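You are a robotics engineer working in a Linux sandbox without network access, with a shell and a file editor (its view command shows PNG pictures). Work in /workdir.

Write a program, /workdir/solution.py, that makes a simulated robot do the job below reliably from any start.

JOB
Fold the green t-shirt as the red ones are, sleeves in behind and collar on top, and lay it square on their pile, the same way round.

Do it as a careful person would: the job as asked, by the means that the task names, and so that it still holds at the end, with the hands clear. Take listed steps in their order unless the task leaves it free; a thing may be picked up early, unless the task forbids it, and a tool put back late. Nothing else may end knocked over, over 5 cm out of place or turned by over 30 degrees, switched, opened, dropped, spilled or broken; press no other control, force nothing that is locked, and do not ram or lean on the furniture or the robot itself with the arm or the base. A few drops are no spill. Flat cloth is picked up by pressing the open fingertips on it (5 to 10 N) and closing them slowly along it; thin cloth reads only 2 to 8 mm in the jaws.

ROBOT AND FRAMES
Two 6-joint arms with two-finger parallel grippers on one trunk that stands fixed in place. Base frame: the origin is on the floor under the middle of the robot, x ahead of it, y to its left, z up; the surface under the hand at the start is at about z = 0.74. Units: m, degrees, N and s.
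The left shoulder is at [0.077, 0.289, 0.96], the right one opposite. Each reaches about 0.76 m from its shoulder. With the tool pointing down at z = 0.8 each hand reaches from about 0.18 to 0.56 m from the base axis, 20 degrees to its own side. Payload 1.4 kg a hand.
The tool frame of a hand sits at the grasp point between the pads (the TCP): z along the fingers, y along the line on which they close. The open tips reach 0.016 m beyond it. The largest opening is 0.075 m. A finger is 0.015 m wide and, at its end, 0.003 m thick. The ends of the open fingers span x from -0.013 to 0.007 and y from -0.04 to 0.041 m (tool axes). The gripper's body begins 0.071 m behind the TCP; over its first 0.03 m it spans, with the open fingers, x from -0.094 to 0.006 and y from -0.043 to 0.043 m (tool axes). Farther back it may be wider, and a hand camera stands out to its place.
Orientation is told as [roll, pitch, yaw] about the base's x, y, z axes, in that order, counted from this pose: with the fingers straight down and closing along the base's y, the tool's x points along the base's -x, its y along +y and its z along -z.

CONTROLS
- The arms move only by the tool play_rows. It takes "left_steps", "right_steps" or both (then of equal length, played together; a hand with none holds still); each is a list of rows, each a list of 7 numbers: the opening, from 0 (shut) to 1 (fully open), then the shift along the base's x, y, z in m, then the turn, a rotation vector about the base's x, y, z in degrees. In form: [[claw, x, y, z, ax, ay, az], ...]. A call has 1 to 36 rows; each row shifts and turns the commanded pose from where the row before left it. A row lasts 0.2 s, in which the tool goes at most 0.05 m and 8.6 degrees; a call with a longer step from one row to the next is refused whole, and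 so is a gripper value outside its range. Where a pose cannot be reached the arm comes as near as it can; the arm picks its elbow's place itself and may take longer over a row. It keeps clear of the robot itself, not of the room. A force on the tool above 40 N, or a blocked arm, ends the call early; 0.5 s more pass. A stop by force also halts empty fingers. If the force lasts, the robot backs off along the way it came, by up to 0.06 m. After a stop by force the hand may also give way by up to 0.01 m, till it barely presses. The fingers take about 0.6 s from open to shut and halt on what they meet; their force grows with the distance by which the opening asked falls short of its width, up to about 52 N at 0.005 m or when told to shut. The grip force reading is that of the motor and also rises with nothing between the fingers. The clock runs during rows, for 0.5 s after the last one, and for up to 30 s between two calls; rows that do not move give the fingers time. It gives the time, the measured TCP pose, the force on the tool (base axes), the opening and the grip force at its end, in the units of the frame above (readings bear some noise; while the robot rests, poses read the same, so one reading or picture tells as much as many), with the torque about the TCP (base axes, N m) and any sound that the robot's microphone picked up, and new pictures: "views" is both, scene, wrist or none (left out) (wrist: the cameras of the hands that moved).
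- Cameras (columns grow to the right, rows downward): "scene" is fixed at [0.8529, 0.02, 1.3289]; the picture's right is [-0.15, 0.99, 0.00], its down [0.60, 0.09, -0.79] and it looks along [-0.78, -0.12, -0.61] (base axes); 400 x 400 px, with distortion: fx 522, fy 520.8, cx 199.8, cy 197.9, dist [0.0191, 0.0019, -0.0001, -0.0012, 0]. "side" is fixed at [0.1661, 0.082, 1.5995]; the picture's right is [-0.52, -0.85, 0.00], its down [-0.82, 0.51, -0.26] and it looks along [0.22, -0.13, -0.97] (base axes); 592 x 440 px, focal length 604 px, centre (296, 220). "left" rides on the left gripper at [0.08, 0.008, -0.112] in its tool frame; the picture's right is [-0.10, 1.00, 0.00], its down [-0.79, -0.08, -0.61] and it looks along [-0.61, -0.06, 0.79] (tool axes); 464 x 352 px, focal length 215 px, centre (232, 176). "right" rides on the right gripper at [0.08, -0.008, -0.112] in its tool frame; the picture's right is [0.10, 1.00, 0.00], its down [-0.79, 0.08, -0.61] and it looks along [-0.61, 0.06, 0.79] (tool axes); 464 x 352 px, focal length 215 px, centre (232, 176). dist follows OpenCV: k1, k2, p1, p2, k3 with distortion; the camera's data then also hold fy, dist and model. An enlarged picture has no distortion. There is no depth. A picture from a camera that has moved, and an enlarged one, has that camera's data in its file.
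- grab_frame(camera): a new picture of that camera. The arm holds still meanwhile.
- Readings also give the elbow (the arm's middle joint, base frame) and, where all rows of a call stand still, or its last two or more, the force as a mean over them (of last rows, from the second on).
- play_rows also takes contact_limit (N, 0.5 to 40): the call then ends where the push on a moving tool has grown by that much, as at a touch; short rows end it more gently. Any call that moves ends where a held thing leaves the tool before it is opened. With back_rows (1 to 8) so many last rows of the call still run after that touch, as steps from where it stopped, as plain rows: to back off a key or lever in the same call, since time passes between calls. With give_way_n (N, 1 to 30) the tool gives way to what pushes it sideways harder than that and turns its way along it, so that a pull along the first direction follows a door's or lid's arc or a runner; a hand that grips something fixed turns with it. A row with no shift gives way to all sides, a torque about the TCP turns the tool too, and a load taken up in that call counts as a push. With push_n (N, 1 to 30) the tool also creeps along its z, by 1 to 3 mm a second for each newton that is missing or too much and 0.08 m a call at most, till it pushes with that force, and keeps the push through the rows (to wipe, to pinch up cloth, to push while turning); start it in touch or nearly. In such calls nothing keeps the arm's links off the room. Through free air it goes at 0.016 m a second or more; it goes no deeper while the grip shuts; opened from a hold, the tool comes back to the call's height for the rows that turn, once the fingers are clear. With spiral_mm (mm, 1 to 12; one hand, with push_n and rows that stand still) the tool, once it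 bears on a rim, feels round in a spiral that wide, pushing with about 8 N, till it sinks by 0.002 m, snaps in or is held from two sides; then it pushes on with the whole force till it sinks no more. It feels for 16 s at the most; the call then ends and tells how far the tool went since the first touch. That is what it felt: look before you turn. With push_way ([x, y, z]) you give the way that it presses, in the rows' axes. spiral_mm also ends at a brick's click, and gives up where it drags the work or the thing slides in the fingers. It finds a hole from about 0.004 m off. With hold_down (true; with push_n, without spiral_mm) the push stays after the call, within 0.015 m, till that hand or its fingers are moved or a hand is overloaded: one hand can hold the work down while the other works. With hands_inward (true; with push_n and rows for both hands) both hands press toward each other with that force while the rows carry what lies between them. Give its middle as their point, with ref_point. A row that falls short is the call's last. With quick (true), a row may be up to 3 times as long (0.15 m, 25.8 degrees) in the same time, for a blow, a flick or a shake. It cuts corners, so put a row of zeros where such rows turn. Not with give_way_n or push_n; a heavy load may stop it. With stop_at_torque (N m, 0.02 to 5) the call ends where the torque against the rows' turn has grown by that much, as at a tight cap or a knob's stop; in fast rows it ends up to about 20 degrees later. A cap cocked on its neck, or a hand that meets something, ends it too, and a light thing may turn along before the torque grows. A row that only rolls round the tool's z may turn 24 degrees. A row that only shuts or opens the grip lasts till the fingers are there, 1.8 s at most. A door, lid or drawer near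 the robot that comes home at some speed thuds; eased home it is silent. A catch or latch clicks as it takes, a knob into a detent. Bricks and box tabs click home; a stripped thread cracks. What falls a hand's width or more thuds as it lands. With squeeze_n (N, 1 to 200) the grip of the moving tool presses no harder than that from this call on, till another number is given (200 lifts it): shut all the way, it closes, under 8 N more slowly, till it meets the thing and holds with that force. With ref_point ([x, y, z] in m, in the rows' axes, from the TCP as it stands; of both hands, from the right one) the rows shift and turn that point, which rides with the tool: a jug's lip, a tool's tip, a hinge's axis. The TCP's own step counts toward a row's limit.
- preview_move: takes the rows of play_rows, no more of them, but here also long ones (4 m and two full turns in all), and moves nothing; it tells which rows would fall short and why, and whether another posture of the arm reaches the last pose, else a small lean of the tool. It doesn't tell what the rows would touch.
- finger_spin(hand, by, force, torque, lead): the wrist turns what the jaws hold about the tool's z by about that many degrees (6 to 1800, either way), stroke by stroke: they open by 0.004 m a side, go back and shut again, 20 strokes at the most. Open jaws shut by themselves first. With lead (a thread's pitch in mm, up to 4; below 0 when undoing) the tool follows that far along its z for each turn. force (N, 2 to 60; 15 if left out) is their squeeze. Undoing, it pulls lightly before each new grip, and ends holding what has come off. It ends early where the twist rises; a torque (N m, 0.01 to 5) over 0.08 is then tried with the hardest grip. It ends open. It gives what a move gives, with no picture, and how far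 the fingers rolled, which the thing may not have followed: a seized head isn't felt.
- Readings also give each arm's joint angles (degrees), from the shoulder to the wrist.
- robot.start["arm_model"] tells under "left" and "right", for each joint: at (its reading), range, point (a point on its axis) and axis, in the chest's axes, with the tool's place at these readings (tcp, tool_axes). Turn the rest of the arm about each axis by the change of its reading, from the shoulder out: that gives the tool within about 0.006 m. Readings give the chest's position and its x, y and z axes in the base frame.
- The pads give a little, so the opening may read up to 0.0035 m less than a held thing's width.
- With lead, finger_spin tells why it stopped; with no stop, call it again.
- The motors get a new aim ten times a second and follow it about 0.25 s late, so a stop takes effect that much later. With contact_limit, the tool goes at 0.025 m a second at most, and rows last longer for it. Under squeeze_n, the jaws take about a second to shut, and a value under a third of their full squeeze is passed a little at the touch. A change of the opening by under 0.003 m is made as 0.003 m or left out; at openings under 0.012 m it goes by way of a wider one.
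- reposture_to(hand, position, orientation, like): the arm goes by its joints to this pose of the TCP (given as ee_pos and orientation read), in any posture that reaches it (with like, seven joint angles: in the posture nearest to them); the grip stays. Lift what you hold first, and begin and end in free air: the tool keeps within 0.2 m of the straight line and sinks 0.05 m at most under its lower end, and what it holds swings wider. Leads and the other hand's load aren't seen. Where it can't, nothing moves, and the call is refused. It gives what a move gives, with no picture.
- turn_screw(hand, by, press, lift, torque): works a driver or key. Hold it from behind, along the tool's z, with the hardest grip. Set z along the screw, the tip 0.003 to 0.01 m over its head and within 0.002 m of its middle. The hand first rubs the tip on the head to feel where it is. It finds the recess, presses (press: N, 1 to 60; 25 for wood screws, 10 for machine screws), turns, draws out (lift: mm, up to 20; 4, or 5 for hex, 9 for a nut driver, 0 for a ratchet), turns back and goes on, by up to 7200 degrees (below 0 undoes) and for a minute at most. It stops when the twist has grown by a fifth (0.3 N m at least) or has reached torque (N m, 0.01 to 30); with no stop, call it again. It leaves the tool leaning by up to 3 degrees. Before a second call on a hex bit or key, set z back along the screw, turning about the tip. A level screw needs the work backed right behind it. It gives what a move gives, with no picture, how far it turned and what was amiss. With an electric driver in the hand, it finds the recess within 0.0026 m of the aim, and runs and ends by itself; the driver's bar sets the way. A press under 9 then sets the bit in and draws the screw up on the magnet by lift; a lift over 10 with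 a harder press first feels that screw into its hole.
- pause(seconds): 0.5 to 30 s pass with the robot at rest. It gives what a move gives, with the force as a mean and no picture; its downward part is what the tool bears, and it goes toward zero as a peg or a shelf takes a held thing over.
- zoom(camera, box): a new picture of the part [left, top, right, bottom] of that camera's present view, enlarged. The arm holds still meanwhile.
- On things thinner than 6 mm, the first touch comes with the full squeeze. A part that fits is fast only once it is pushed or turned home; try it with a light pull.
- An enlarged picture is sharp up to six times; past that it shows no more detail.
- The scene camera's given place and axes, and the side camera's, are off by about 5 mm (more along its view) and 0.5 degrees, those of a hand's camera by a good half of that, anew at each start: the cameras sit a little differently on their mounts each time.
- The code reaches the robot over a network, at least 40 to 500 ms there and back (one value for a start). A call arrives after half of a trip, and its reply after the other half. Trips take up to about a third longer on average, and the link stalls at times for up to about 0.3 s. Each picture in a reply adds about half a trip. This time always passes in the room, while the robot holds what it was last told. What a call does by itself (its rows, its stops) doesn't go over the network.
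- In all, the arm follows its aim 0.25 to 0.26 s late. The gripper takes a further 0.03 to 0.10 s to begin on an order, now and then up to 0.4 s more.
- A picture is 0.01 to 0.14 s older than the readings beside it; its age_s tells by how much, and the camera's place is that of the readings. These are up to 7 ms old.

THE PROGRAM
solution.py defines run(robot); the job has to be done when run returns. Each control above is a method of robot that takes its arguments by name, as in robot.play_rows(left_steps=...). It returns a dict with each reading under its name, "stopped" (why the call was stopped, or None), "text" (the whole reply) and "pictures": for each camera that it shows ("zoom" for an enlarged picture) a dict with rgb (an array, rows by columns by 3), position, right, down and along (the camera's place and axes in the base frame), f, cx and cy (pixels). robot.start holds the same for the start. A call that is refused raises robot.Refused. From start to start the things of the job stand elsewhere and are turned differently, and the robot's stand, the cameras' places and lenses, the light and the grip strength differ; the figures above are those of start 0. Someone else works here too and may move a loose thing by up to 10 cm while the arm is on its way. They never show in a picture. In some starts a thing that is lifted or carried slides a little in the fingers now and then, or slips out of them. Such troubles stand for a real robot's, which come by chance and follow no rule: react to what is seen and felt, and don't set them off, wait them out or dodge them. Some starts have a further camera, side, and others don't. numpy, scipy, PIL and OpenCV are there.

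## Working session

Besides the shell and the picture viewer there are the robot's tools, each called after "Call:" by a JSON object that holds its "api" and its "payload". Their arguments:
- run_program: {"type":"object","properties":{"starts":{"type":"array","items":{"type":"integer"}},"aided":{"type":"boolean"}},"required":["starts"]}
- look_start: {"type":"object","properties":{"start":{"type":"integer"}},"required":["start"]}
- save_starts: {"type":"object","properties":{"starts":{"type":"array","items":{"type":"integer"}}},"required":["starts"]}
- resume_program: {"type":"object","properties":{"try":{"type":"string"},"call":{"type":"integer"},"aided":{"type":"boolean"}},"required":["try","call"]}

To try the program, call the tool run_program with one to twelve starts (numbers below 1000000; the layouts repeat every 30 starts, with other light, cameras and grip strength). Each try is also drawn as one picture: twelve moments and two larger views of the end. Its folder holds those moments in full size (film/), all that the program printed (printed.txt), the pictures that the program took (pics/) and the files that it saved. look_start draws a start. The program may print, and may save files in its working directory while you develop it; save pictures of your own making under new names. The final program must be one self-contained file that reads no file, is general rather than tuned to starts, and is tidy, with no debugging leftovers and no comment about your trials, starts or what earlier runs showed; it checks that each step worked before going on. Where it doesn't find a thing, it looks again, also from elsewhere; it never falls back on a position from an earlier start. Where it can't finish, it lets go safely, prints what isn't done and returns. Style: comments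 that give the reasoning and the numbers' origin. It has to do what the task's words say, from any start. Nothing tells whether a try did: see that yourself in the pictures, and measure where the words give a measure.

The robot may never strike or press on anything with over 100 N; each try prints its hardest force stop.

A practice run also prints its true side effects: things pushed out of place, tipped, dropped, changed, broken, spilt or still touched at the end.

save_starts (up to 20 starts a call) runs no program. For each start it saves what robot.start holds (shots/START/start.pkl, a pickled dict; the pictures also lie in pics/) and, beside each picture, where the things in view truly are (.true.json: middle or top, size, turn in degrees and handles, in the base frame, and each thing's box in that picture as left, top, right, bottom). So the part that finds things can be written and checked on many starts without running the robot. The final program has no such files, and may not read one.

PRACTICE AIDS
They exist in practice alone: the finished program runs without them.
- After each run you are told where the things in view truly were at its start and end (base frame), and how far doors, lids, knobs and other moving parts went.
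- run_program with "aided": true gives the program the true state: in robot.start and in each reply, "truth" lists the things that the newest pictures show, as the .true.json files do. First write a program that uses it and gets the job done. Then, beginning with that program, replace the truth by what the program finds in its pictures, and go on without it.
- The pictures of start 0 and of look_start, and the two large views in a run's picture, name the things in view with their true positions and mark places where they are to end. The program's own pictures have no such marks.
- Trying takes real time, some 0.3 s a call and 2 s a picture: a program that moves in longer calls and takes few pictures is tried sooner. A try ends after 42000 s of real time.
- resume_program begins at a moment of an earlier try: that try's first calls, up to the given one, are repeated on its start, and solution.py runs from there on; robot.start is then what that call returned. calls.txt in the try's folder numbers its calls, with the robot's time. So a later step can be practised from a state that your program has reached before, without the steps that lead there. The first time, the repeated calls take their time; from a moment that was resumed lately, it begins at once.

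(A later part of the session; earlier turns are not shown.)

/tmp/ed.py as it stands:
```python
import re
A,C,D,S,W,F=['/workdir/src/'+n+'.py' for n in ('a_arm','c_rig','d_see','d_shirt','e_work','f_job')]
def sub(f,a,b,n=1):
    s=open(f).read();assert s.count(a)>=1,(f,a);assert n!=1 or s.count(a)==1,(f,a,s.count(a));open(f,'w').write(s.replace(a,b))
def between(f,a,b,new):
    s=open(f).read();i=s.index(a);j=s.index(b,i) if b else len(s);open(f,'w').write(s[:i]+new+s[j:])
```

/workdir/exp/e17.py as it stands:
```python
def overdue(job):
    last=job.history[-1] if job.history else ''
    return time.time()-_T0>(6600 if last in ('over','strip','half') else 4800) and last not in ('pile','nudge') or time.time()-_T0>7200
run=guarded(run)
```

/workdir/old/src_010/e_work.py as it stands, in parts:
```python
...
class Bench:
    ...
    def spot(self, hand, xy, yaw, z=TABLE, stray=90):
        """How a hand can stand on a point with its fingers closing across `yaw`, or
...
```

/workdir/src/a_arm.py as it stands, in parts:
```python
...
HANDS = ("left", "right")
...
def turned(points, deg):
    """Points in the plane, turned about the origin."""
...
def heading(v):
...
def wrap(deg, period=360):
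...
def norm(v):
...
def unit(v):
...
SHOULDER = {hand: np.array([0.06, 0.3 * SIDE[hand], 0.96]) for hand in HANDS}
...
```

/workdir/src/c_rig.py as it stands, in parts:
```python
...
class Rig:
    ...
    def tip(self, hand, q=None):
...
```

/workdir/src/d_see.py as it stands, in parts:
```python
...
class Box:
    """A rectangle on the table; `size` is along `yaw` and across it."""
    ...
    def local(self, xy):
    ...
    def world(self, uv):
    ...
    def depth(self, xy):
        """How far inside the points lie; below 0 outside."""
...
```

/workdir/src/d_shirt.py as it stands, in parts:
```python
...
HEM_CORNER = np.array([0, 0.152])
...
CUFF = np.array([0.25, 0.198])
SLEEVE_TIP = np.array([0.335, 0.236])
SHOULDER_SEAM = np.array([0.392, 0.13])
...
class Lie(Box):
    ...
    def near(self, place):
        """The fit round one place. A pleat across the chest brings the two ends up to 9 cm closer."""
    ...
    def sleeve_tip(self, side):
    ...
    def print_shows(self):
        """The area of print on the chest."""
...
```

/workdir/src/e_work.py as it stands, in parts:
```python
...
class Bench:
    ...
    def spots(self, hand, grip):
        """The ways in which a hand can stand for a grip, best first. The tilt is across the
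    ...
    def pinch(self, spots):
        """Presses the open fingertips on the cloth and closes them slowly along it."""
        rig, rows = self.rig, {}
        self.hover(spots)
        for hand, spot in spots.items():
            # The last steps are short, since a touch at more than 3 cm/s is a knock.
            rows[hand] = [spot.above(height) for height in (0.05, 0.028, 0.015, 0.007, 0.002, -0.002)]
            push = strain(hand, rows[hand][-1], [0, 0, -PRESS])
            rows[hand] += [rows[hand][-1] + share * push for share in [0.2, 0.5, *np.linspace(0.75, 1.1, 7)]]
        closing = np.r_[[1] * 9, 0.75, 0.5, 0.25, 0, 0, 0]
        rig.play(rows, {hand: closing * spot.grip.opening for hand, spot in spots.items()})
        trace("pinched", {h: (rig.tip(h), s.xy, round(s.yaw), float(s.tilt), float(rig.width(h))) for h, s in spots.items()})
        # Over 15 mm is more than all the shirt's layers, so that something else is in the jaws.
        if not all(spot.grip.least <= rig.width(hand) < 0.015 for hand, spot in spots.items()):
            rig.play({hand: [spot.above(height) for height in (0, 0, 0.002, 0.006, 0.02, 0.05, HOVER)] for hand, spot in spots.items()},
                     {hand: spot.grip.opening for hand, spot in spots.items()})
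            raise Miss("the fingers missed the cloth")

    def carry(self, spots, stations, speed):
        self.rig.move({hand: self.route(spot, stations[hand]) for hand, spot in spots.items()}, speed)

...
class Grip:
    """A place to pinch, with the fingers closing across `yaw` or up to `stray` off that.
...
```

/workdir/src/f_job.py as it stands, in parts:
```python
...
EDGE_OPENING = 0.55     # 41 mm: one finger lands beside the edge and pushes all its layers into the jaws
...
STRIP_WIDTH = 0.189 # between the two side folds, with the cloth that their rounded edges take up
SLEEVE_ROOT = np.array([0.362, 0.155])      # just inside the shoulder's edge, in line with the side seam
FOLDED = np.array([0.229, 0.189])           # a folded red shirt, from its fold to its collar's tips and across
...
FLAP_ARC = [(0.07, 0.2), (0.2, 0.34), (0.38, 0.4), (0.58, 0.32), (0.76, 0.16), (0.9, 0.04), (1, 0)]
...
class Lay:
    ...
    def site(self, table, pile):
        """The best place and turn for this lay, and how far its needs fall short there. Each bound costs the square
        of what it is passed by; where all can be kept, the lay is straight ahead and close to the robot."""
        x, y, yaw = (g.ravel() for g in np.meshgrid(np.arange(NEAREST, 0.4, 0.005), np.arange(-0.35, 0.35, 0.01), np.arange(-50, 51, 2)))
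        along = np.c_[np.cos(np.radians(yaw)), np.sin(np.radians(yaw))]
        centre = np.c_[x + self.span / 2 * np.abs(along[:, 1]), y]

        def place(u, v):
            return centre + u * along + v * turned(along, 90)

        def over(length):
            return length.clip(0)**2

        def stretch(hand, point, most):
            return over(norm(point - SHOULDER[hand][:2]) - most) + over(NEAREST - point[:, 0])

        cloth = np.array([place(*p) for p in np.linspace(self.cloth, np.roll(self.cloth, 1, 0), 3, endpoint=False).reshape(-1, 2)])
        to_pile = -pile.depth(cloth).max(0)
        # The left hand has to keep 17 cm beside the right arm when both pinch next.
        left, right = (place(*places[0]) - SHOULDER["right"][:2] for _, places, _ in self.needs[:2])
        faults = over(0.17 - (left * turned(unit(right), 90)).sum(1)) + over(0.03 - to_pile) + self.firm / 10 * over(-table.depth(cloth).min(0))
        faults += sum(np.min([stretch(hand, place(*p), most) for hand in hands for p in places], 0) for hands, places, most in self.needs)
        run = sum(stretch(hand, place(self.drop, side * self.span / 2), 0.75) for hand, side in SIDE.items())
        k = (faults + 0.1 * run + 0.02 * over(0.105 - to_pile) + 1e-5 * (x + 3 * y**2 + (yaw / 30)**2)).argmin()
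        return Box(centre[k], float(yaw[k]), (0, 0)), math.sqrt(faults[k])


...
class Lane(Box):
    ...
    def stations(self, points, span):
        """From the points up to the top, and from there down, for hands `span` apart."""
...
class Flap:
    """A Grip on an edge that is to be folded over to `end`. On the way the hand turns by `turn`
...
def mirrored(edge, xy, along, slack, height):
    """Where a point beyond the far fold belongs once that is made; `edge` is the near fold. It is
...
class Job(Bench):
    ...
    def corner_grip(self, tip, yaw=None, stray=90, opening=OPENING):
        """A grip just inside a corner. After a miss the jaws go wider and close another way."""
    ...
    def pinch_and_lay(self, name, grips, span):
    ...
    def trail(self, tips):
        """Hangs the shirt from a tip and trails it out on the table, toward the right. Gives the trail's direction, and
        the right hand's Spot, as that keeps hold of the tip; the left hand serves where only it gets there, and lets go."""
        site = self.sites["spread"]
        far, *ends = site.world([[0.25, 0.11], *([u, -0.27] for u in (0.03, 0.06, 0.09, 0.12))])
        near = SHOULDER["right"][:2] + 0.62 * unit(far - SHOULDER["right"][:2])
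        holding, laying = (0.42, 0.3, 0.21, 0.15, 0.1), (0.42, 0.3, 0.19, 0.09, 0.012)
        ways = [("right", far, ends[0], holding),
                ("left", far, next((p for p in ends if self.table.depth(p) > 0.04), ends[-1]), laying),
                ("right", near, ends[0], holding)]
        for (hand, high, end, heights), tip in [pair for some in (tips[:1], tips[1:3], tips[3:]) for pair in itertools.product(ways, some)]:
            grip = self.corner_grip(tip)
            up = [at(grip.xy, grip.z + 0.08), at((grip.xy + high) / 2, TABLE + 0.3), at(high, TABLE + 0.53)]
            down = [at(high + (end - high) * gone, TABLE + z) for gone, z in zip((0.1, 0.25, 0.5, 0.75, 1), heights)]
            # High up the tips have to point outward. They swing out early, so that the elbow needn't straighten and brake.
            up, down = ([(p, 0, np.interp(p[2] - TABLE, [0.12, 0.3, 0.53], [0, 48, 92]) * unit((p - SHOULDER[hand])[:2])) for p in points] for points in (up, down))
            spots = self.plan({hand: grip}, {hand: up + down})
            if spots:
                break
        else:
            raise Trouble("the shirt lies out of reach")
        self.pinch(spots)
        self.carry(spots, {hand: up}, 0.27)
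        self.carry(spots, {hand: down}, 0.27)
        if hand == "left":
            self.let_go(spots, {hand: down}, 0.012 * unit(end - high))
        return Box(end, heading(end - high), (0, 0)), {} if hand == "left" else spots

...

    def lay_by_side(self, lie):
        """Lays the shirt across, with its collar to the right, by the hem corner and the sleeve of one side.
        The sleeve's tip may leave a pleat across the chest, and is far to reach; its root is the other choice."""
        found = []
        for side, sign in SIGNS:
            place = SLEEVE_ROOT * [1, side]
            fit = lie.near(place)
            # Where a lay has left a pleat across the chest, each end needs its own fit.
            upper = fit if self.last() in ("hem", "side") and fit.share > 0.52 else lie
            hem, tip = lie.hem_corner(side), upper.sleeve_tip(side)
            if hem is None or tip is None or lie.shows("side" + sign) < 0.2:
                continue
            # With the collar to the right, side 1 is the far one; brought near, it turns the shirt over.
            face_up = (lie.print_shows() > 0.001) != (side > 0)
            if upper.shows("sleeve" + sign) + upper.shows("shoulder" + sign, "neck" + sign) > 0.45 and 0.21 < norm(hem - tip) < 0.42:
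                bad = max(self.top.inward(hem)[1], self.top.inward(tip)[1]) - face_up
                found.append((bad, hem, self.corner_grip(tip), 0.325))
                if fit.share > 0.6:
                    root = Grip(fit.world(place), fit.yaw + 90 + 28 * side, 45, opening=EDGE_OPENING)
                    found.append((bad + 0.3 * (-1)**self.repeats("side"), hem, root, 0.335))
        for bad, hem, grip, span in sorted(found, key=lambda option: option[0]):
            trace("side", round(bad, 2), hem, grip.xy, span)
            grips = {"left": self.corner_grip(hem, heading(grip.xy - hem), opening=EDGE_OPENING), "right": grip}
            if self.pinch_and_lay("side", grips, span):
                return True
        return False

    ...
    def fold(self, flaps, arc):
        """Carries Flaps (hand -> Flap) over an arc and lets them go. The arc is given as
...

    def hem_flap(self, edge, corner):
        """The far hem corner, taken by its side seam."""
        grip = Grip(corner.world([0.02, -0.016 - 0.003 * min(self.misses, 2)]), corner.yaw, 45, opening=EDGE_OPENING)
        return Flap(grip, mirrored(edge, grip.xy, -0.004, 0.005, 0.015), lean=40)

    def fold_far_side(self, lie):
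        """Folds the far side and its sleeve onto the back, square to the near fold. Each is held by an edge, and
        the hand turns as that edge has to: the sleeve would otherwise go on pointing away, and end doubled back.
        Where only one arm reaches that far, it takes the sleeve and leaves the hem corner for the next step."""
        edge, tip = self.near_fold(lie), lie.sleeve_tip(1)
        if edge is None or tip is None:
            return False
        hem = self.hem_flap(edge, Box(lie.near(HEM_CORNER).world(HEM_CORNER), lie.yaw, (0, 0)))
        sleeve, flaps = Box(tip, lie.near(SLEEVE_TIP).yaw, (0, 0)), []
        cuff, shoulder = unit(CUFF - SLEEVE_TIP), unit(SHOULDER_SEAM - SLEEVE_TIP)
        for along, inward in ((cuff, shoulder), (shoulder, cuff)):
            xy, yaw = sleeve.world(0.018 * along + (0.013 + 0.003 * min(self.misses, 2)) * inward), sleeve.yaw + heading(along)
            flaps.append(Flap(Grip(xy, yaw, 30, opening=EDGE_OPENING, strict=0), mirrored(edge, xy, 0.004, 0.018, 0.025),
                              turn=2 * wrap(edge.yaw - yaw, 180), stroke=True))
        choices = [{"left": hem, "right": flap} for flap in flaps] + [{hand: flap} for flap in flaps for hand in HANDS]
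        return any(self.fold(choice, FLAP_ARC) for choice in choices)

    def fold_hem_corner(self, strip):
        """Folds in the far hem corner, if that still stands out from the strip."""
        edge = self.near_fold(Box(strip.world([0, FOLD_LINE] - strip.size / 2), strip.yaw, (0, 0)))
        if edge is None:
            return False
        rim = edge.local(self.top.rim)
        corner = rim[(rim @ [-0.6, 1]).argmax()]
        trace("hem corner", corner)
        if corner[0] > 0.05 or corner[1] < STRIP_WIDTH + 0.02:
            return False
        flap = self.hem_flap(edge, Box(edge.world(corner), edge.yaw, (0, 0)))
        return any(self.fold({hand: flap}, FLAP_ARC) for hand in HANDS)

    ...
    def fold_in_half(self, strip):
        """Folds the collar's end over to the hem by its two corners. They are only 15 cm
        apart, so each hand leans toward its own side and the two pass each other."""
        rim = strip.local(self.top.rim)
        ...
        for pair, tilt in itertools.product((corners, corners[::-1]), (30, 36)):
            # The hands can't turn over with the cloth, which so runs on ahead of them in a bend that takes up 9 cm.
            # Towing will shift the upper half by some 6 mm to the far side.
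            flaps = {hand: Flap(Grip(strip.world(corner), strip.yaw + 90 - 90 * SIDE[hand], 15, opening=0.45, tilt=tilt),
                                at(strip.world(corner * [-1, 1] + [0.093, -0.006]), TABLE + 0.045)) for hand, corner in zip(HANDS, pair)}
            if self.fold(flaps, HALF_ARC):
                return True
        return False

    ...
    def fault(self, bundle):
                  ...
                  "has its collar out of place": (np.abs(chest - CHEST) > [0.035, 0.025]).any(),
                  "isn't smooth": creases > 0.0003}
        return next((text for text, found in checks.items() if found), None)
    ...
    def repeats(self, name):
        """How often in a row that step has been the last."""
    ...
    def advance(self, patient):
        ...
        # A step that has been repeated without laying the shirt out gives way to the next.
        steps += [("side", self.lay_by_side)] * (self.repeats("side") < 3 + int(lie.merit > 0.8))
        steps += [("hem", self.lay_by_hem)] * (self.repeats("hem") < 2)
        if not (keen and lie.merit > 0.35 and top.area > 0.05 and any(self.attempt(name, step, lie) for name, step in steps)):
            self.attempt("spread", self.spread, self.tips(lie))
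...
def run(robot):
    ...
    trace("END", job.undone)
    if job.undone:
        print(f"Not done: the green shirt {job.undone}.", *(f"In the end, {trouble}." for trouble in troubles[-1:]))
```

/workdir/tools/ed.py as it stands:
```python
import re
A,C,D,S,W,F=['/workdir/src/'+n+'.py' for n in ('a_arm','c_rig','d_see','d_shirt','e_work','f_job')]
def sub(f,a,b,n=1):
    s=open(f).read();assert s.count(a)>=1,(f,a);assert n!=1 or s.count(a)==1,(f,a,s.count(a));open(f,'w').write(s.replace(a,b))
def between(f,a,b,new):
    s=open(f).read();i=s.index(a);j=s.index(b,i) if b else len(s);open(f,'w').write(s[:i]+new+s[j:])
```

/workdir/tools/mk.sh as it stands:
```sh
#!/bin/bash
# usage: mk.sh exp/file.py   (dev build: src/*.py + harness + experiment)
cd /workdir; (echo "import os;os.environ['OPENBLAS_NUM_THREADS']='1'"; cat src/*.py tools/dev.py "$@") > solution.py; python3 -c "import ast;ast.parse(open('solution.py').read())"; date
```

```bash
cd /workdir; ls tools; cat tools/ml.sh; cat tools/mock_hook.py 2>/dev/null | head -150; cat tools/dev.py
```

```text
ba0.py
ba1.py
ba2.py
dev.py
ed.py
ends.py
first.py
fitbody.py
fitbody2.py
geo.py
last.py
lens.py
lib.py
mk.sh
ml.sh
mock.py
off.py
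pinches.py
rows.py
seq.py
shear.py
sheet.py
summ.py
tcal.py
tcal2.py
tkin.py
tlie.py
tops.py
vis.py
why.py
#!/bin/bash
# usage: ml.sh layouts... : run the mock and print the essentials
cd /workdir
printf '%s\n' "$@" | xargs -P2 -I{} sh -c 'python3 tools/mock.py {} > /tmp/mock{}.out 2>&1'
for l in "$@"; do echo "=== $l"; tail -4 /tmp/mock$l.out|cut -c1-200; grep -aE "^   # (${PAT:-site|after_|lane|no plan|TROUBLE|MISS|tow |across|nudge|END})|Error|File" /tmp/mock$l/log.txt | sed 's/np.float64//g;s/array//g' | cut -c5-150 | awk '/^ after|^ site/{printf "\n"} {printf "%s |", $0}' | head -${H:-16} | cut -c1-${W:-330}; echo; done


# ======================= development harness (not part of the final program)
import time, pickle, os, traceback
cv2.setNumThreads(1)
np.set_printoptions(precision=3, suppress=True, linewidth=200)
_T0 = time.time()
_N = [0]
def log(*a):
    with open('log.txt', 'a') as f: print(*a, file=f)
def _plain(v):
    if isinstance(v, dict): return {k: _plain(x) for k, x in v.items()}
    if isinstance(v, (list, tuple)): return [_plain(x) for x in v]
    if type(v).__module__ in ('numpy', 'builtins') : return v
    return {'__cls__': type(v).__name__, **{k: _plain(x) for k, x in vars(v).items() if k not in ('robot', 'xy', 'reply')}}
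def trace(tag, *a, **data):
    log('   #', tag, *a)
    if data:
        with open(f'tr_{_N[0]:03d}_{tag}.pkl', 'wb') as f: pickle.dump(_plain(dict(data, truth=_TR[0], call=_N[0])), f)
_TR = [None];_RED = {}
class Recorder:
    def __init__(s, robot): s._r = robot; s.start = robot.start; s.Refused = robot.Refused; s._truth(robot.start)
    def _truth(s, r):
        for t in r.get('truth') or []:
            if 'red' in t['name']:
                k, now = round(t['centre'][2], 2) > 0.76, (t['centre'][:2], t['yaw'])
                if _RED.get(k) != now: _RED[k] = now; log('   R', 'top' if k else 'low', *now)
            if 'green' in t['name'] and t != _TR[0]:
                _TR[0] = t; log('   T', {k: t.get(k) for k in ('own_corners', 'neck', 'top_z')})
    def __getattr__(s, name):
        def call(**kw):
            r = getattr(s._r, name)(**kw); _N[0] += 1
            o = f"{_N[0]} [{r.get('time', 0):.1f}|{time.time()-_T0:.0f}] {name}"
            if name == 'play_rows':
                for h in HANDS:
                    if h + '_steps' in kw: o += f" {h[0]}{len(kw[h+'_steps'])}:{np.array(r[h+'_ee_pos'])} F{r[h+'_ft_force']} w{r[h+'_gripper_width']}"
            for k, v in r.items():
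                if k not in ('stopped', 'text', 'time', 'pictures', 'truth', 'chest position', 'chest axes', 'arm_model', 'stops so far', 'taken') and not k.startswith(('left_', 'right_')) and 'joints allow' not in k: o += f' |!! {k}: {v}'
            if r.get('stopped'): o += ' STOPPED'
            log(o); s._truth(r)
            return r
        return call

def snap(rig,tag,cams=('scene','side')):
    for c in cams:
        if c in rig.robot.start['pictures']:
            cv2.imwrite(f's_{_N[0]:03d}_{tag}_{c}.jpg',rig.robot.grab_frame(camera=c)['pictures'][c]['rgb'][...,::-1])
def variant(robot):
    p=robot.start['left_ee_pos']
    m=re.search(r'start(\d+)',os.getcwd())
    return int(m.group(1)) if m else int(round(abs(p[0])*1e4+abs(p[1])*1e4))
def guarded(f):
    def run(robot):
        try: f(Recorder(robot))
        except Exception as e:
            log(traceback.format_exc());print('EXC',repr(e)[:80])
    return run
```

```bash
cd /workdir; cat tools/seq.py; python3 tools/seq.py 027; python3 tools/seq.py 026
```

```text
# one line per try: the sequence of looks, troubles and missing plans
import sys,glob,re
for d in sorted(glob.glob(f'/workdir/runs/{sys.argv[1]}_start*'),key=lambda d:int(d.split('start')[-1])):
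    o=[];n=0
    for l in open(d+'/log.txt'):
        m=re.match(r'(\d+) \[',l)
        if m:
            n=m[1]
            if 'STOPPED' in l: o.append('STOP@'+n)
            elif '|!!' in l: o.append('!!@'+n)
        m=re.match(r"\s+# (after_\w+|end|TROUBLE.*|MISS.*|no plan|lie \S+)",l)
        if m: o.append(m[1].replace('after_','').replace('lie ','m')+('@'+n if m[1].startswith('after') else ''))
        if l.startswith('Traceback'): o.append('EXC')
    print(d.split('start')[-1],' '.join(o))
40 start@94 m0.3 STOP@99 TROUBLE an arm was held up on its way spread@114 m0.25 MISS the fingers missed the cloth spread@150 m0.35 spread@179 m0.34 TROUBLE the shirt's other end can't be taken !!@191 spread@198 m0.37 TROUBLE the shirt's other end can't be taken !!@210 spread@222 m0.36 no plan spread@250 m0.84 hem@265 m0.75 no plan no plan spread@292 m0.44
46 start@88 m0.27 spread@122 m0.57 no plan no plan spread@155 m0.68 no plan no plan spread@189 m0.75 no plan no plan spread@222 m0.65 no plan no plan spread@255 m0.68 no plan no plan spread@288 m0.97 no plan side@303 m0.64 over@318 m0.68 no plan no plan strip@332 no plan no plan no plan half@349 no plan
55 start@89 m0.28 MISS the cloth isn't where it was seen start@97 m0.28 spread@132 m0.62 no plan spread@161 m0.72 no plan no plan spread@192 m0.78 no plan MISS the cloth isn't where it was seen spread@233 m0.87 no plan no plan no plan no plan spread@261 m0.39 hem@275 m0.47 no plan no plan hem@289 m0.58 no plan no plan MISS the fingers missed the cloth hem@299 m0.59 no plan no plan spread@327 m0.58
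60 start@88 m0.27 spread@116 m0.42 side@131 m0.94 side@146 m0.91 over@170 m0.88 strip@187 half@204 pile@222 nudge@231 m0.37 spread@257 m0.82 side@273 m0.69 side@289 m0.66 side@304 m0.73
70 start@92 m0.28 spread@121 m0.81 no plan no plan spread@150 m0.38 no plan no plan spread@177 m0.37 no plan spread@205 m0.72 no plan no plan spread@242 m0.73 no plan no plan spread@270 m0.69
76 start@88 m0.29 spread@127 m0.66 hem@148 m0.96 side@162 m1.15 over@178 m0.76 no plan no plan strip@192 strip@206 no plan no plan no plan half@223 no plan across@237 pile@251 m0.37 MISS the fingers missed the cloth pile@259 m0.37 TROUBLE the arms are in each other's way spread@286 m0.29
85 start@88 m0.28 MISS the cloth isn't where it was seen start@96 m0.28 spread@124 m0.82 hem@139 m0.97 side@159 m0.85 over@174 m0.58 no plan no plan strip@188 strip@202 strip@216 m0.45 MISS the fingers missed the cloth strip@226 m0.45 spread@254 m0.62 side@275 m0.71 STOP@298 spread@305 m0.36
106 start@88 m0.28 spread@121 m0.58 hem@142 m0.84 side@157 m1.11 over@173 m0.9 no plan no plan strip@187 strip@201 no plan no plan no plan half@218 no plan across@232 pile@246 m0.38 spread@278 m0.34
130 start@93 m0.28 spread@119 m0.73 MISS the fingers missed the cloth spread@131 m0.71 hem@146 m0.64 no plan no plan spread@178 m0.68 no plan no plan spread@204 m0.61 no plan no plan spread@230 m0.72 no plan no plan spread@256 m0.39 spread@288 m0.62 no plan no plan
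147 start@92 m0.27 spread@119 m0.68 hem@141 m1.31 side@156 m1.03 over@174 m0.87 strip@196 half@213 pile@234
152 start@92 m0.27 spread@124 m0.57 hem@140 m1.06 no plan no plan no plan no plan no plan spread@170 m0.41 spread@208 m0.75 no plan no plan spread@239 m0.74 hem@254 m0.77 no plan no plan side@268 m1.1 side@291 m0.89 over@309 m0.91 strip@330 no plan half@347 pile@368 nudge@380
159 start@88 m0.27 spread@115 m0.45 side@130 m1.12 side@146 m0.88 over@168 m0.81 strip@185 no plan half@202 pile@221 m0.37 spread@244 m0.78 no plan no plan hem@260 m0.63 side@274 m0.91 over@289 m0.61 strip@306 m0.4
122 start@92 m0.29 spread@121 m0.67 hem@147 m0.75 side@163 m0.76 over@182 m0.88 strip@199 half@216 pile@234 nudge@247
123 start@88 m0.27 spread@115 m0.39 side@130 m1.08 side@146 m0.97 over@163 m0.89 strip@180 half@197 pile@216
124 start@88 m0.28 spread@115 m0.66 hem@131 m1.33 side@146 m1.29 over@162 m0.87 strip@179 no plan half@196 pile@217 nudge@229
125 start@88 m0.29 spread@115 m0.46 side@130 m0.78 side@146 m0.86 over@161 m0.77 strip@178 half@195 m0.37 spread@222 m0.63 no plan no plan spread@248 m0.87 hem@263 m1.01 no plan no plan hem@278 m1.12 side@293 m0.97 over@309 m0.8 strip@326 no plan half@343 pile@364 nudge@376
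128 start@88 m0.28 spread@119 m0.67 hem@134 m1.12 side@149 m1.13 over@165 m0.82 strip@182 half@199 pile@220
129 start@88 m0.28 spread@114 m0.68 hem@129 m1.07 side@143 m1.22 over@161 m0.8 strip@178 no plan half@195 pile@213 nudge@225
132 start@89 m0.27 spread@121 m0.37 side@141 m0.84 side@161 m0.69 over@177 m0.69 strip@194 no plan no plan half@211 pile@225 nudge@234 nudge@243 m0.39 spread@271 m0.82 no plan no plan spread@301 m0.72 hem@323 m1.02 no plan no plan side@338 m1.22 side@361 m0.97 over@379 m0.74 strip@396 half@413 pile@430 m0.39 TROUBLE a hand doesn't get over the cloth !!@452
135 start@88 m0.28 spread@115 m0.71 hem@130 m1.1 side@146 m1.22 over@162 m0.92 strip@179 half@196 pile@211
137 start@88 m0.28 spread@115 m0.69 hem@131 m1.24 side@146 m1.23 over@161 m0.8 strip@178 half@195 pile@216
138 start@88 m0.27 spread@115 m0.65 hem@131 m1.33 side@146 m1.13 over@162 m0.89 strip@179 half@196 pile@217
141 start@93 m0.28 spread@120 m0.65 hem@135 m1.04 side@150 m0.86 over@166 m0.89 strip@183 no plan no plan half@200 pile@215 nudge@224
149 start@88 m0.28 spread@114 m0.7 hem@129 m1.39 side@144 m1.2 over@159 m0.87 strip@176 no plan no plan no plan half@193 pile@214 nudge@226
```

```bash
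cd /workdir; cat > /tmp/e28.py <<'EOF'
exec(open('/workdir/tools/ed.py').read())
# 1 lay by sleeves
sub(F,'''    def lay_by_side(self, lie):
''','''    def lay_by_sleeves(self, lie):
        """Lays the shirt down again by both sleeves, if it has come down aslant with its collar away from the robot."""
        site, tips = self.sites["spread"], [lie.sleeve_tip(side) for side in (1, -1)]
        if any(tip is None for tip in tips) or norm(tips[0] - tips[1]) < 0.3 or abs(wrap(lie.yaw - site.yaw)) > 90:
            return False
        tips.sort(key=lambda tip: -site.local(tip)[1])
        return self.pinch_and_lay("spread", {hand: self.corner_grip(tip) for hand, tip in zip(HANDS, tips)}, 0.42)

    def lay_by_side(self, lie):
''')
sub(F,'''        steps += [("side", self.lay_by_side)] * (self.repeats("side") < 3 + int(lie.merit > 0.8))
        steps += [("hem", self.lay_by_hem)] * (self.repeats("hem") < 2)
''','''        lays = [("side", self.lay_by_side)] * (self.repeats("side") < 3 + int(lie.merit > 0.8))
        lays += [("hem", self.lay_by_hem)] * (self.repeats("hem") < 2)
        sleeves = [("sleeves", self.lay_by_sleeves)] * (last == "spread")
        steps += sleeves + lays if lie.print_shows() > 0.001 else lays + sleeves
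''')
# 2 pinch places on the table
sub(F,'''        left, right = (place(*places[0]) - SHOULDER["right"][:2] for _, places, _ in self.needs[:2])
        faults = over(0.17 - (left * turned(unit(right), 90)).sum(1)) + over(0.03 - to_pile) + self.firm / 10 * over(-table.depth(cloth).min(0))
''','''        pinches = np.array([place(*places[0]) for _, places, _ in self.needs[:2]])
        left, right = pinches - SHOULDER["right"][:2]
        faults = over(0.17 - (left * turned(unit(right), 90)).sum(1)) + over(0.035 - table.depth(pinches).min(0))
        faults += over(0.03 - to_pile) + self.firm / 10 * over(-table.depth(cloth).min(0))
''')
sub(F,"# The left hand has to keep 17 cm beside the right arm when both pinch next.","# When both pinch next, the left hand has to keep 17 cm beside the right arm, and both well inside the table's edge.")
# 3 slack of one-handed folds
sub(F,'''    def hem_flap(self, edge, corner):''','''    def hem_flap(self, edge, corner, slack):''')
sub(F,"mirrored(edge, grip.xy, -0.004, 0.005, 0.015)","mirrored(edge, grip.xy, -0.004, slack, 0.015)")
between(F,'''        hem = self.hem_flap(edge, Box(lie.near(HEM_CORNER)''','''    def fold_hem_corner''','''        hem = self.hem_flap(edge, Box(lie.near(HEM_CORNER).world(HEM_CORNER), lie.yaw, (0, 0)), 0.005)
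        sleeve, flaps = Box(tip, lie.near(SLEEVE_TIP).yaw, (0, 0)), []
        cuff, shoulder = unit(CUFF - SLEEVE_TIP), unit(SHOULDER_SEAM - SLEEVE_TIP)
        for slack, (along, inward) in itertools.product((0.018, 0.018 - ALONE), ((cuff, shoulder), (shoulder, cuff))):
            xy, yaw = sleeve.world(0.018 * along + (0.013 + 0.003 * min(self.misses, 2)) * inward), sleeve.yaw + heading(along)
            flaps.append(Flap(Grip(xy, yaw, 30, opening=EDGE_OPENING, strict=0), mirrored(edge, xy, 0.004, slack, 0.025),
                              turn=2 * wrap(edge.yaw - yaw, 180), stroke=True))
        choices = [{"left": hem, "right": flap} for flap in flaps[:2]] + [{hand: flap} for flap in flaps[2:] for hand in HANDS]
        return any(self.fold(choice, FLAP_ARC) for choice in choices)

''')
sub(F,"Box(edge.world(corner), edge.yaw, (0, 0)))","Box(edge.world(corner), edge.yaw, (0, 0)), 0.005 - ALONE)")
sub(F,'''SLEEVE_ROOT =''','''ALONE = 0.022       # one hand alone folds a cone and not a line, and has to go this much farther
SLEEVE_ROOT =''')
# 4
sub(F,"[0.093, -0.006]","[0.099, -0.006]");sub(F,"in a bend that takes up 9 cm","in a bend that takes up 10 cm")
sub(F,"creases > 0.0003}","creases > 0.0004}")
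# 5
sub(W,'''{hand: spot.grip.opening for hand, spot in spots.items()})

    def stand_back''','''{hand: spot.grip.opening for hand, spot in spots.items()})
        if any(self.rig.tip(hand)[2] < stations[hand][-1][0][2] + 0.02 for hand in spots):
            self.stand_back()

    def stand_back''')
sub(F,'''    if job.undone:
        print''','''    if job.undone:
        job.stand_back()
        print''')
# 6
sub(F,"self.carry(spots, {hand: up}, 0.27)","self.carry(spots, {hand: up}, 0.19)")
EOF
python3 /tmp/e28.py; grep -n "lay_by\|def " tools/mock.py | head -60
```

```text
11:    def __init__(s,lay):
15:    def paint(s):
21:    def actual(s,h):
27:    def pic(s,h):
34:    def reply(s,cams=()):
40:    def grab_frame(s,camera): return dict(pictures=s.reply([camera])['pictures'])
41:    def reposture_to(s,hand,position,orientation,like):
43:    def preview_move(s,**kw): return dict(text='fine')
44:    def pause(s,seconds): s.t+=seconds;return s.reply()
45:    def play_rows(s,views='none',quick=False,**kw):
64:def trace(tag,*a,**d):
68:def mock_hook(M,a,d):
71:    def up(b): M.shape=b.world(FLAT);M.print_=Box(b.world(PRINT),0,(.05,.05)).corners()
72:    def bund(b): M.shape=b.corners();M.print_=Box(b.world([-.04,-.012]),0,(.06,.06)).corners()
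73:    def site(n,uv,yaw): s=J.sites[n];return Box(s.world(uv)+N*RNG.normal(0,.01,2),s.yaw+yaw+N*RNG.normal(0,2),(0,0))
78:    elif 'lay_by_side' in fr: up(site('side',[.175,0.2],-87))
79:    elif 'lay_by_hem' in fr: up(site('hem',[-.012,0],3))
89:def overdue(job): return len(job.history)>11 or job.history.count('nudge') and len(job.history)>job.history.index('nudge')+1 or job.history[-1:]==['pile'] and _N[0]>700
91:def _why(J,grips,stations):
```

```bash
cd /workdir; cat tools/mock.py; ls exp; cat exp/mock_hook.py
```

```text
# kinematic stand-in for the robot: catches crashes, refused rows and unreachable poses. usage: mock.py room_id
import sys,os,shutil
src=open('/workdir/solution.py').read()
D='/tmp/mock'+sys.argv[1];os.makedirs(D,exist_ok=True);shutil.rmtree(D);os.makedirs(D);os.chdir(D)
exec(compile(src,'/workdir/solution.py','exec'))
Calibration.SAG=0;Calibration.fit=lambda s,v:([s.place(x) for x in v],1000)[1]
LAY={'0':((0.41,-0.431),0,(0.44,0.03)),'2':((0.51,-0.73),0,(0.47,-0.3)),'9':((0.36,-0.48),0,(0.33,-0.03)),'27':((0.46,-0.73),0,(0.48,-0.35)),
 '10':((0.126,-0.595),-45,(0.39,-0.32)),'16':((0.725,-0.08),45,(0.45,0.225)),'25':((0.80,-0.15),45,(0.54,0.12)),'20':((0.731,0.41),90,(0.32,0.36))}
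class Mock:
    class Refused(Exception): pass
    def __init__(s,lay):
        c,yaw,heap=LAY[lay];s.pile=Box(c,yaw,(0.229,0.189));s.table=Box(s.pile.world([0.185,0.35]),yaw,(0.8,1.12))
        s.g=Grid((0.5,0),1.2,0.003);s.shape=np.array([[.1,0],[.05,.09],[-.04,.11],[-.12,.02],[-.08,-.07],[.04,-.12]])+heap
        s.cmd={h:forward(h,np.array([30,15,85,78,90,30.])) for h in HANDS};s.w={h:0.075 for h in HANDS};s.t=0;s.span=0.5;s.hold={h:0 for h in HANDS};s.paint();s.start=s.reply(HANDS)
    def paint(s):
        im=np.zeros(s.g.shape+(3,),np.uint8)+np.uint8([120,118,115]);im[s.g.fill(s.table.corners())>0]=(200,160,105)
        im[s.g.fill(s.pile.corners())>0]=(150,55,55);im[s.g.fill(Box(s.pile.world([-.04,0]),s.pile.yaw,(.09,.03)).corners())>0]=(220,220,215)
        im[s.g.fill(s.shape)>0]=(60,92,60)
        if getattr(s,'print_',None) is not None: im[s.g.fill(s.print_)>0]=(220,220,215)
        s.im=im
    def actual(s,h):
        p,R=s.cmd[h];low=(p+R@TIP)[2]-0.01*math.hypot(R[0,2],R[1,2])
        if all(s.hold.values()):
            d=s.cmd[OTHER[h]][0]-p;over=norm(d)-s.span
            if over>0 and inverse(h,p+unit(d)*over/2,R) is not None: p=p+unit(d)*over/2
        return p+[0,0,max(0,TABLE-low)],R
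    def pic(s,h):
        p,R=s.actual(h);k=SIDE[h]
        along=unit(R@[-0.61,-0.06*k,0.79]);right=unit(R@[-0.1*k,1,0]);right=unit(right-along*(right@along));down=np.cross(along,right)
        C=p+R@[0.08,0.008*k,-0.112];K=np.array([[215,0,231.5],[0,215,175.5],[0,0,1]]);x,y=s.g.corner-C[:2]
        A=np.array([[0,-s.g.step,x],[-s.g.step,0,y],[0,0,TABLE-C[2]]])
        rgb=cv2.warpPerspective(s.im,K@np.array([right,down,along])@A,(464,352))
        return dict(rgb=rgb,position=C,right=right,down=down,along=along,f=215,cx=232,cy=176)
    def reply(s,cams=()):
        r=dict(time=s.t,stopped=None,text='',pictures={h:s.pic(h) for h in cams})
        for h in HANDS:
            p,R=s.actual(h);q=inverse(h,p,R)
            r[h+'_ee_pos']=p;r[h+'_joint angles']=np.insert(q,2,0);r[h+'_gripper_width']=s.w[h];r[h+'_ft_force']=[0,0,0]
        return r
    def grab_frame(s,camera): return dict(pictures=s.reply([camera])['pictures'])
    def reposture_to(s,hand,position,orientation,like):
        s.cmd[hand]=(np.array(position),Rotation.from_euler('xyz',orientation,degrees=True).as_matrix()@DOWN);s.t+=2;return s.reply()
    def preview_move(s,**kw): return dict(text='fine')
    def pause(s,seconds): s.t+=seconds;return s.reply()
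    def play_rows(s,views='none',quick=False,**kw):
        st={h:np.array(kw[h+'_steps']) for h in HANDS if h+'_steps' in kw};n={len(v) for v in st.values()};assert len(n)==1;n=n.pop();assert 1<=n<=36
        for i in range(n):
            for h,v in st.items():
                r=v[i];m=3 if quick else 1;assert 0<=r[0]<=1 and norm(r[1:4])<=0.05*m and norm(r[4:])<=8.6*m,r
                p,R=s.cmd[h];s.cmd[h]=(p+r[1:4],Rotation.from_rotvec(r[4:],degrees=True).as_matrix()@R)
                q=inverse(h,*s.cmd[h])
                if q is None or (q<LOW-.01).any() or (q>HIGH+.01).any(): print('!! out of range',h,i,q,s.cmd[h][0]);s.cmd[h]=(p,R)
                if r[0]>0.05: s.w[h]=r[0]*0.075;s.hold[h]=0
                elif s.w[h]>0.004: s.hold[h]=s.cmd[h][0][2]<0.84;s.w[h]=0.003*s.hold[h];s.span=max(0.3,norm(s.cmd['left'][0]-s.cmd['right'][0])+0.05)
                c,rad=body(h,inverse(h,*s.actual(h)))
                if (c[3:,2]-rad[3:]).min()<TABLE-0.005: print('!! low',h,(c[:,2]-rad).round(3))
            g=gap({h:inverse(h,*s.actual(h)) for h in HANDS})
            if g<0.01: (a,ra),(b,rb)=(body(h,inverse(h,*s.actual(h))) for h in HANDS);G=norm(a[:,None]-b)-ra[:,None]-rb;print('!! arms near',round(g,3),_N[0],i,np.unravel_index(G.argmin(),G.shape))
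        s.t+=n*0.2+0.6
        return s.reply(list(st) if views!='none' else ())
M=Mock(sys.argv[1])
variant=lambda r:int(os.environ.get('V',0))
_tr=trace
def trace(tag,*a,**d):
    _tr(tag,*a)
    if tag=='pinched': mock_hook(M,a,d);M.paint()
RNG=np.random.default_rng(int(os.environ.get('S',0)));N=float(os.environ.get('N',0))
def mock_hook(M,a,d):
    import inspect
    fr={f.function:f.frame for f in inspect.stack()};J=fr['pinch'].f_locals['self'];M.print_=None
    def up(b): M.shape=b.world(FLAT);M.print_=Box(b.world(PRINT),0,(.05,.05)).corners()
    def bund(b): M.shape=b.corners();M.print_=Box(b.world([-.04,-.012]),0,(.06,.06)).corners()
    def site(n,uv,yaw): s=J.sites[n];return Box(s.world(uv)+N*RNG.normal(0,.01,2),s.yaw+yaw+N*RNG.normal(0,2),(0,0))
    if 'trail' in fr:
        L=fr['trail'].f_locals;t=Box(L['end'],heading(L['end']-L['high']),(0,0));k=.38 if L['hand']=='right' else .47
        M.shape=t.world(np.array([[0,0],[-.15,.04],[-k+.12,.06],[-k,-0.055],[-k+.1,-.12],[-.1,-.05]]))
    elif 'spread' in fr: b=site('spread',[.275,-.06],176);M.shape=b.world(np.c_[FLAT[:,0].clip(None,.3),FLAT[:,1]])
    elif 'lay_by_side' in fr: up(site('side',[.175,0.2],-87))
    elif 'lay_by_hem' in fr: up(site('hem',[-.012,0],3))
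    elif 'turn_over' in fr: M.b=b=site('over',[.08,.205],-88);M.shape=b.world(np.c_[FLAT[:,0],FLAT[:,1].clip(-0.088)])
    elif 'fold_far_side' in fr:
        M.shape=M.b.world(np.c_[FLAT[:,0],FLAT[:,1].clip(-0.088,0.095)])
        if len(a[0])==1: M.shape=M.b.world([(0,-.088),(0,.152),(.05,.15),(.3,.1),(.4,.095),(.428,.048),(.428,-.048),(.4,-.088)])
    elif 'fold_hem_corner' in fr: M.shape=M.b.world(np.c_[FLAT[:,0],FLAT[:,1].clip(-0.088,0.095)])
    elif 'fold_in_half' in fr: bund(Box(M.b.world([0.105,0]),M.b.yaw+180,(0.21,0.185)))
    elif 'hand_across' in fr: L=fr['hand_across'].f_locals;bund(trailed(L['bundle'],L['hitch'],L['pull']))
    elif 'onto_pile' in fr: bund(Box(M.pile.world([0,0.015]),M.pile.yaw+7,(.22,.18)))
    elif 'nudge' in fr: bund(Box(M.pile.world([0,0.002]),M.pile.yaw+1,(.22,.18)))
def overdue(job): return len(job.history)>11 or job.history.count('nudge') and len(job.history)>job.history.index('nudge')+1 or job.history[-1:]==['pile'] and _N[0]>700
_plan=Bench.plan
def _why(J,grips,stations):
    r=_plan(J,grips,stations)
    if r or not os.environ.get('WHY'): return r
    out='   # why ';ok={}
    for h,g in grips.items():
        sp=J.spots(h,g);out+=f'{h} {g.xy} depth {J.table.depth(g.xy):.3f} spots {len(sp)} '
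        if sp:
            rt=J.route(sp[0],stations[h]);out+=''.join('X' if q is None else '.' for q in rt)+' '
            ok[h]=[(s,[s.above(HOVER),s.above(0),*J.route(s,stations[h])]) for s in sp[:14] if all(q is not None for q in J.route(s,stations[h]))]
    if len(ok)==len(grips) and all(ok.values()):
        if len(ok)==1: o=OTHER[next(iter(ok))];ok[o]=[(ok[OTHER[o]][0][0],[J.idle()[o]]*30)]
        gs=[([gap({'left':a,'right':b}) for a,b in zip(ra,rb)],sa.yaw,sb.yaw,sa.tilt,sb.tilt) for (sa,ra),(sb,rb) in itertools.product(ok['left'],ok['right'])]
        best=max(gs,key=lambda g:min(g[0]));out+=f'gaps {np.array(best[0])} {np.array(best[1:]).round()}'
    log(out)
Bench.plan=_why
try: run(M)
finally:
    if len(sys.argv)>2: print(open('log.txt').read())
    print('time',M.t,'calls',_N[0],'cpu',time.process_time())
e1.py
e10.py
e11.py
e12.py
e13.py
e14.py
e15.py
e16.py
e17.py
e2.py
e3.py
e4.py
e5.py
e6.py
e7.py
e8.py
e9.py
e9t.pycat: exp/mock_hook.py: No such file or directory
```

```bash
cd /workdir; sed -i "s/    elif 'spread' in fr: b=site/    elif 'spread' in fr or 'lay_by_sleeves' in fr: b=site/" tools/mock.py; tools/mk.sh exp/e17.py; time tools/ml.sh 0 2 9 27 10 16 25
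```

```text
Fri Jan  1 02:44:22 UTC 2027
=== 0
Not done: the green shirt isn't of the pile's size.
time 205.19999999999993 calls 225 cpu 13.851621728

 site spread [0.27 0.03] 0.0 0.0 |
 site hem [0.28 0.1 ] 0.0 0.0 |
 site side [0.27 0.03] 0.0 0.0 |
 site over [0.27 0.03] 0.0 0.0 |
 after_start 2 0.0326 | lane [0.27 0.03] 0.0 {'left': 0.39, 'right': 0.39} |
 after_spread 2 0.099 | lane [0.28 0.1 ] 0.0 {'left': 0.48, 'right': 0.47} |
 after_hem 2 0.1393 | lane [0.27 0.03] 0.0 {'left': 0.48, 'right': 0.48} |
 after_side 2 0.1404 | lane [0.27 0.03] 0.0 {'left': 0.39, 'right': 0.39} |
 after_over 2 0.1069 |
 after_strip 2 0.0753 |
 after_half 2 0.0376 | tow [13, 13, 13, 14, 15, 17] 13 31 0.56 |
 after_pile | nudge [ 0.088 -0.061] [ 0.004 -0.033] expect [0.007 0.001] -1.5 |
 after_nudge | nudge [ 0.087 -0.061] [ 0.008 -0.012] expect [ 0.004 -0.002] -0.1 | END isn't of the pile's size |

=== 2
Not done: the green shirt isn't folded and on the pile.
time 240.59999999999988 calls 254 cpu 15.490970382

 site spread [ 0.32 -0.08] 0.0 0.0 |
 site hem [0.358 0.05 ] -10.0 0.008 |
 site side [ 0.295 -0.08 ] 0.0 0.0 |
 site over [ 0.32 -0.08] 0.0 0.0 |
 after_start 2 0.0328 | lane [ 0.32 -0.08] 0.0 {'left': 0.39, 'right': 0.39} |
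 after_spread 2 0.0992 | lane [0.358 0.05 ] -10.0 {'left': 0.4, 'right': 0.45} |
 after_hem 2 0.142 | lane [ 0.295 -0.08 ] 0.0 {'left': 0.48, 'right': 0.48} |
 after_side 2 0.1402 | lane [ 0.32 -0.08] 0.0 {'left': 0.39, 'right': 0.39} |
 after_over 2 0.1069 |
 after_strip 2 0.0757 | no plan {'left': ([ 0.338, -0.274]), 'right': ([ 0.494, -0.265])} |
 after_half 2 0.0383 | tow [23, 18, 14, 11, 10, 14] 10 21 0.68 |
 after_pile | nudge [0.086 0.061] [ 0.02  -0.012] expect [0.005 0.019] -0.9 |
 after_nudge | lane [ 0.32 -0.08] 0.0 {'left': 0.39, 'right': 0.39} | END isn't folded and on the pile |

=== 9
Not done: the green shirt isn't folded and on the pile.
time 228.7999999999999 calls 242 cpu 14.793797726

 site spread [0.27 0.  ] 0.0 0.0 |
 site hem [0.28 0.1 ] 0.0 0.0 |
 site side [0.27 0.  ] 0.0 0.0 |
 site over [0.27 0.  ] 0.0 0.0 |
 after_start 2 0.0329 | lane [0.27 0.  ] 0.0 {'left': 0.39, 'right': 0.39} |
 after_spread 2 0.0989 | lane [0.28 0.1 ] 0.0 {'left': 0.48, 'right': 0.47} |
 after_hem 2 0.1403 | lane [0.27 0.  ] 0.0 {'left': 0.48, 'right': 0.48} |
 after_side 2 0.1404 | lane [0.27 0.  ] 0.0 {'left': 0.39, 'right': 0.39} |
 after_over 2 0.1067 |
 after_strip 2 0.0751 |
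 after_half 2 0.0378 | tow [6, 7, 8, 9, 11, 13] 6 32 0.55 |
 after_pile | nudge [ 0.086 -0.06 ] [-0.004 -0.029] expect [0.006 0.003] -2.0 |
 after_nudge | lane [0.27 0.  ] 0.0 {'left': 0.39, 'right': 0.39} | END isn't folded and on the pile |

=== 27
Not done: the green shirt isn't of the pile's size.
time 212.19999999999993 calls 234 cpu 15.329037504

 site spread [ 0.27 -0.08] 0.0 0.0 |
 site hem [0.323 0.03 ] -14.0 0.0 |
 site side [ 0.27 -0.08] 0.0 0.0 |
 site over [ 0.27 -0.08] 0.0 0.0 |
 after_start 2 0.0327 | lane [ 0.27 -0.08] 0.0 {'left': 0.39, 'right': 0.39} |
 after_spread 2 0.0989 | lane [0.323 0.03 ] -14.0 {'left': 0.41, 'right': 0.48} |
 after_hem 2 0.1413 | lane [ 0.27 -0.08] 0.0 {'left': 0.48, 'right': 0.48} |
 after_side 2 0.1402 | lane [ 0.27 -0.08] 0.0 {'left': 0.39, 'right': 0.39} |
 after_over 2 0.1067 |
 after_strip 2 0.0755 |
 after_half 2 0.0387 | tow [5, 6, 6, 8, 10, 14] 5 30 0.68 |
 after_pile | nudge [0.084 0.061] [ 0.025 -0.016] expect [0.002 0.007] -2.2 |
 after_nudge | nudge [0.086 0.059] [ 0.016 -0.   ] expect [0.001 0.004] -1.5 | END isn't of the pile's size |

=== 10
!! out of range right 2 [-15.626  59.683  29.607  90.711  90.    -35.665] [ 0.493 -0.448  0.916]
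Not done: the green shirt isn't folded and on the pile.
time 257.9999999999999 calls 273 cpu 16.833251456

 site spread [ 0.39 -0.24] 30.0 0.018 |
 site hem [0.377 0.   ] -16.0 0.024 |
 site side [ 0.347 -0.32 ] 28.0 0.013 |
 site over [ 0.373 -0.11 ] -36.0 0.012 |
 after_start 2 0.033 | lane [ 0.39 -0.24] 30.0 {'left': 0.39, 'right': 0.37} |
 after_spread 4 0.0984 | lane [0.377 0.   ] -16.0 {'left': 0.34, 'right': 0.46} |
 after_hem 2 0.1415 | lane [ 0.347 -0.32 ] 28.0 {'left': 0.48, 'right': 0.39} |
 after_side 4 0.1407 | lane [ 0.373 -0.11 ] -36.0 {'left': 0.26, 'right': 0.38} |
 after_over 2 0.106 | no plan {'left': ([ 0.656, -0.083]), 'right': ([ 0.551, -0.378])} | no plan {'left': ([ 0.656, -0.083]), 'right': ([ 0.545, -0.382])} | no plan {'left': ([ 0.551, -0.378])} |
 after_strip 2 0.0865 | no plan {'left': ([ 0.651, -0.083])} |
 after_strip 2 0.0751 |
 after_half 2 0.0369 | tow [7, 9, 10, 11, 13, 14] 7 33 0.5 |
 after_pile | nudge [ 0.092 -0.062] [-0.016 -0.012] expect [0.009 0.003] -0.5 |
 after_nudge | lane [ 0.39 -0.24] 30.0 {'left': 0.39, 'right': 0.37} | END isn't folded and on the pile |

=== 16
!! out of range right 1 None [0.256 0.167 0.903]
!! out of range right 2 None [0.256 0.167 0.903]
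Not done: the green shirt isn't folded and on the pile.
time 261.3999999999999 calls 281 cpu 18.447265737

 site spread [0.295 0.29 ] 0.0 0.006 |
 site hem [0.313 0.34 ] -14.0 0.001 |
 site side [0.27 0.24] 0.0 0.028 |
 site over [0.304 0.25 ] 8.0 0.0 |
 after_start 2 0.0329 | lane [0.295 0.29 ] 0.0 {'left': 0.39, 'right': 0.39} |
 after_spread 2 0.0988 | lane [0.313 0.34 ] -14.0 {'left': 0.45, 'right': 0.41} |
 after_hem 2 0.14 | lane [0.27 0.24] 0.0 {'left': 0.48, 'right': 0.41} |
 after_side 4 0.1402 | lane [0.304 0.25 ] 8.0 {'left': 0.39, 'right': 0.37} |
 after_over 2 0.1069 | no plan {'left': ([0.492, 0.464]), 'right': ([0.617, 0.181])} | no plan {'left': ([0.492, 0.464]), 'right': ([0.616, 0.174])} |
 after_strip 2 0.086 |
 after_strip 2 0.0747 | no plan {'left': ([0.349, 0.059]), 'right': ([0.501, 0.088])} | no plan {'left': ([0.349, 0.059]), 'right': ([0.501, 0.088])} |
 after_half 2 0.0378 | tow [79, 72, 64, 57, 51, 44] 44 24 0.74 | tow [79, 72, 64, 57, 51, 44] 51 27 0.75 | tow [79, 72, 64, 57, 51, 44] 57 29 0.75 | tow [79, 72, 64, 57, 51, 44] 64 32 0.75 | tow [79, 72, 64, 57, 51, 44] 72 43 0.75 | tow [79, 72, 64, 57, 51, 44] 79 46 0.75 | no plan [0.456 0.282] | across [ 0.028 -0.158] -20 |
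 after_across 2 0.0356 | tow [104, 97, 90, 84, 75, 64] 64 44 0.74 |
 after_pile | lane [0.295 0.29 ] 0.0 {'left': 0.39, 'right': 0.39} |
 after_spread 2 0.0988 | lane [0.313 0.34 ] -14.0 {'left': 0.45, 'right': 0.41} | END isn't folded and on the pile |

=== 25
!! out of range right 2 [62.688 57.918 32.996 89.086 90.    -6.205] [0.269 0.094 0.916]
Not done: the green shirt isn't folded and on the pile.
time 264.7999999999999 calls 273 cpu 17.048699422

 site spread [0.378 0.25 ] -8.0 0.004 |
 site hem [0.299 0.26 ] -6.0 0.0 |
 site side [0.326 0.31 ] -20.0 0.0 |
 site over [0.337 0.23 ] 4.0 0.0 |
 after_start 2 0.033 | lane [0.378 0.25 ] -8.0 {'left': 0.39, 'right': 0.39} |
 after_spread 2 0.099 | lane [0.299 0.26 ] -6.0 {'left': 0.47, 'right': 0.41} |
 after_hem 2 0.1403 | lane [0.326 0.31 ] -20.0 {'left': 0.44, 'right': 0.48} |
 after_side 2 0.1401 | lane [0.337 0.23 ] 4.0 {'left': 0.39, 'right': 0.37} |
 after_over 2 0.1077 | no plan {'left': ([0.538, 0.434]), 'right': ([0.647, 0.14 ])} | no plan {'left': ([0.538, 0.434]), 'right': ([0.645, 0.133])} |
 after_strip 2 0.0875 |
 after_strip 2 0.0758 | no plan {'left': ([0.369, 0.034]), 'right': ([0.525, 0.054])} | no plan {'left': ([0.369, 0.034]), 'right': ([0.525, 0.054])} |
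 after_half 2 0.0372 | tow [89, 82, 76, 71, 66, 61] 61 25 0.75 | tow [89, 82, 76, 71, 66, 61] 66 28 0.75 | tow [89, 82, 76, 71, 66, 61] 71 30 0.75 | tow [89, 82, 76, 71, 66, 61] 76 32 0.75 | tow [89, 82, 76, 71, 66, 61] 82 35 0.75 | tow [89, 82, 76, 71, 66, 61] 89 38 0.75 | no plan [0.491 0.252] | across [-0.006 -0.128] -22 |
 after_across 2 0.036 | tow [111, 103, 96, 89, 83, 77] 77 39 0.75 |
 after_pile | lane [0.378 0.25 ] -8.0 {'left': 0.39, 'right': 0.39} |
 after_spread 2 0.0987 | lane [0.299 0.26 ] -6.0 {'left': 0.47, 'right': 0.41} | END isn't folded and on the pile |

real	1m6.289s
user	1m50.652s
sys	0m2.472s
```

```bash
cd /workdir; cp -r src old/src_028
```

```text
(no output)
```

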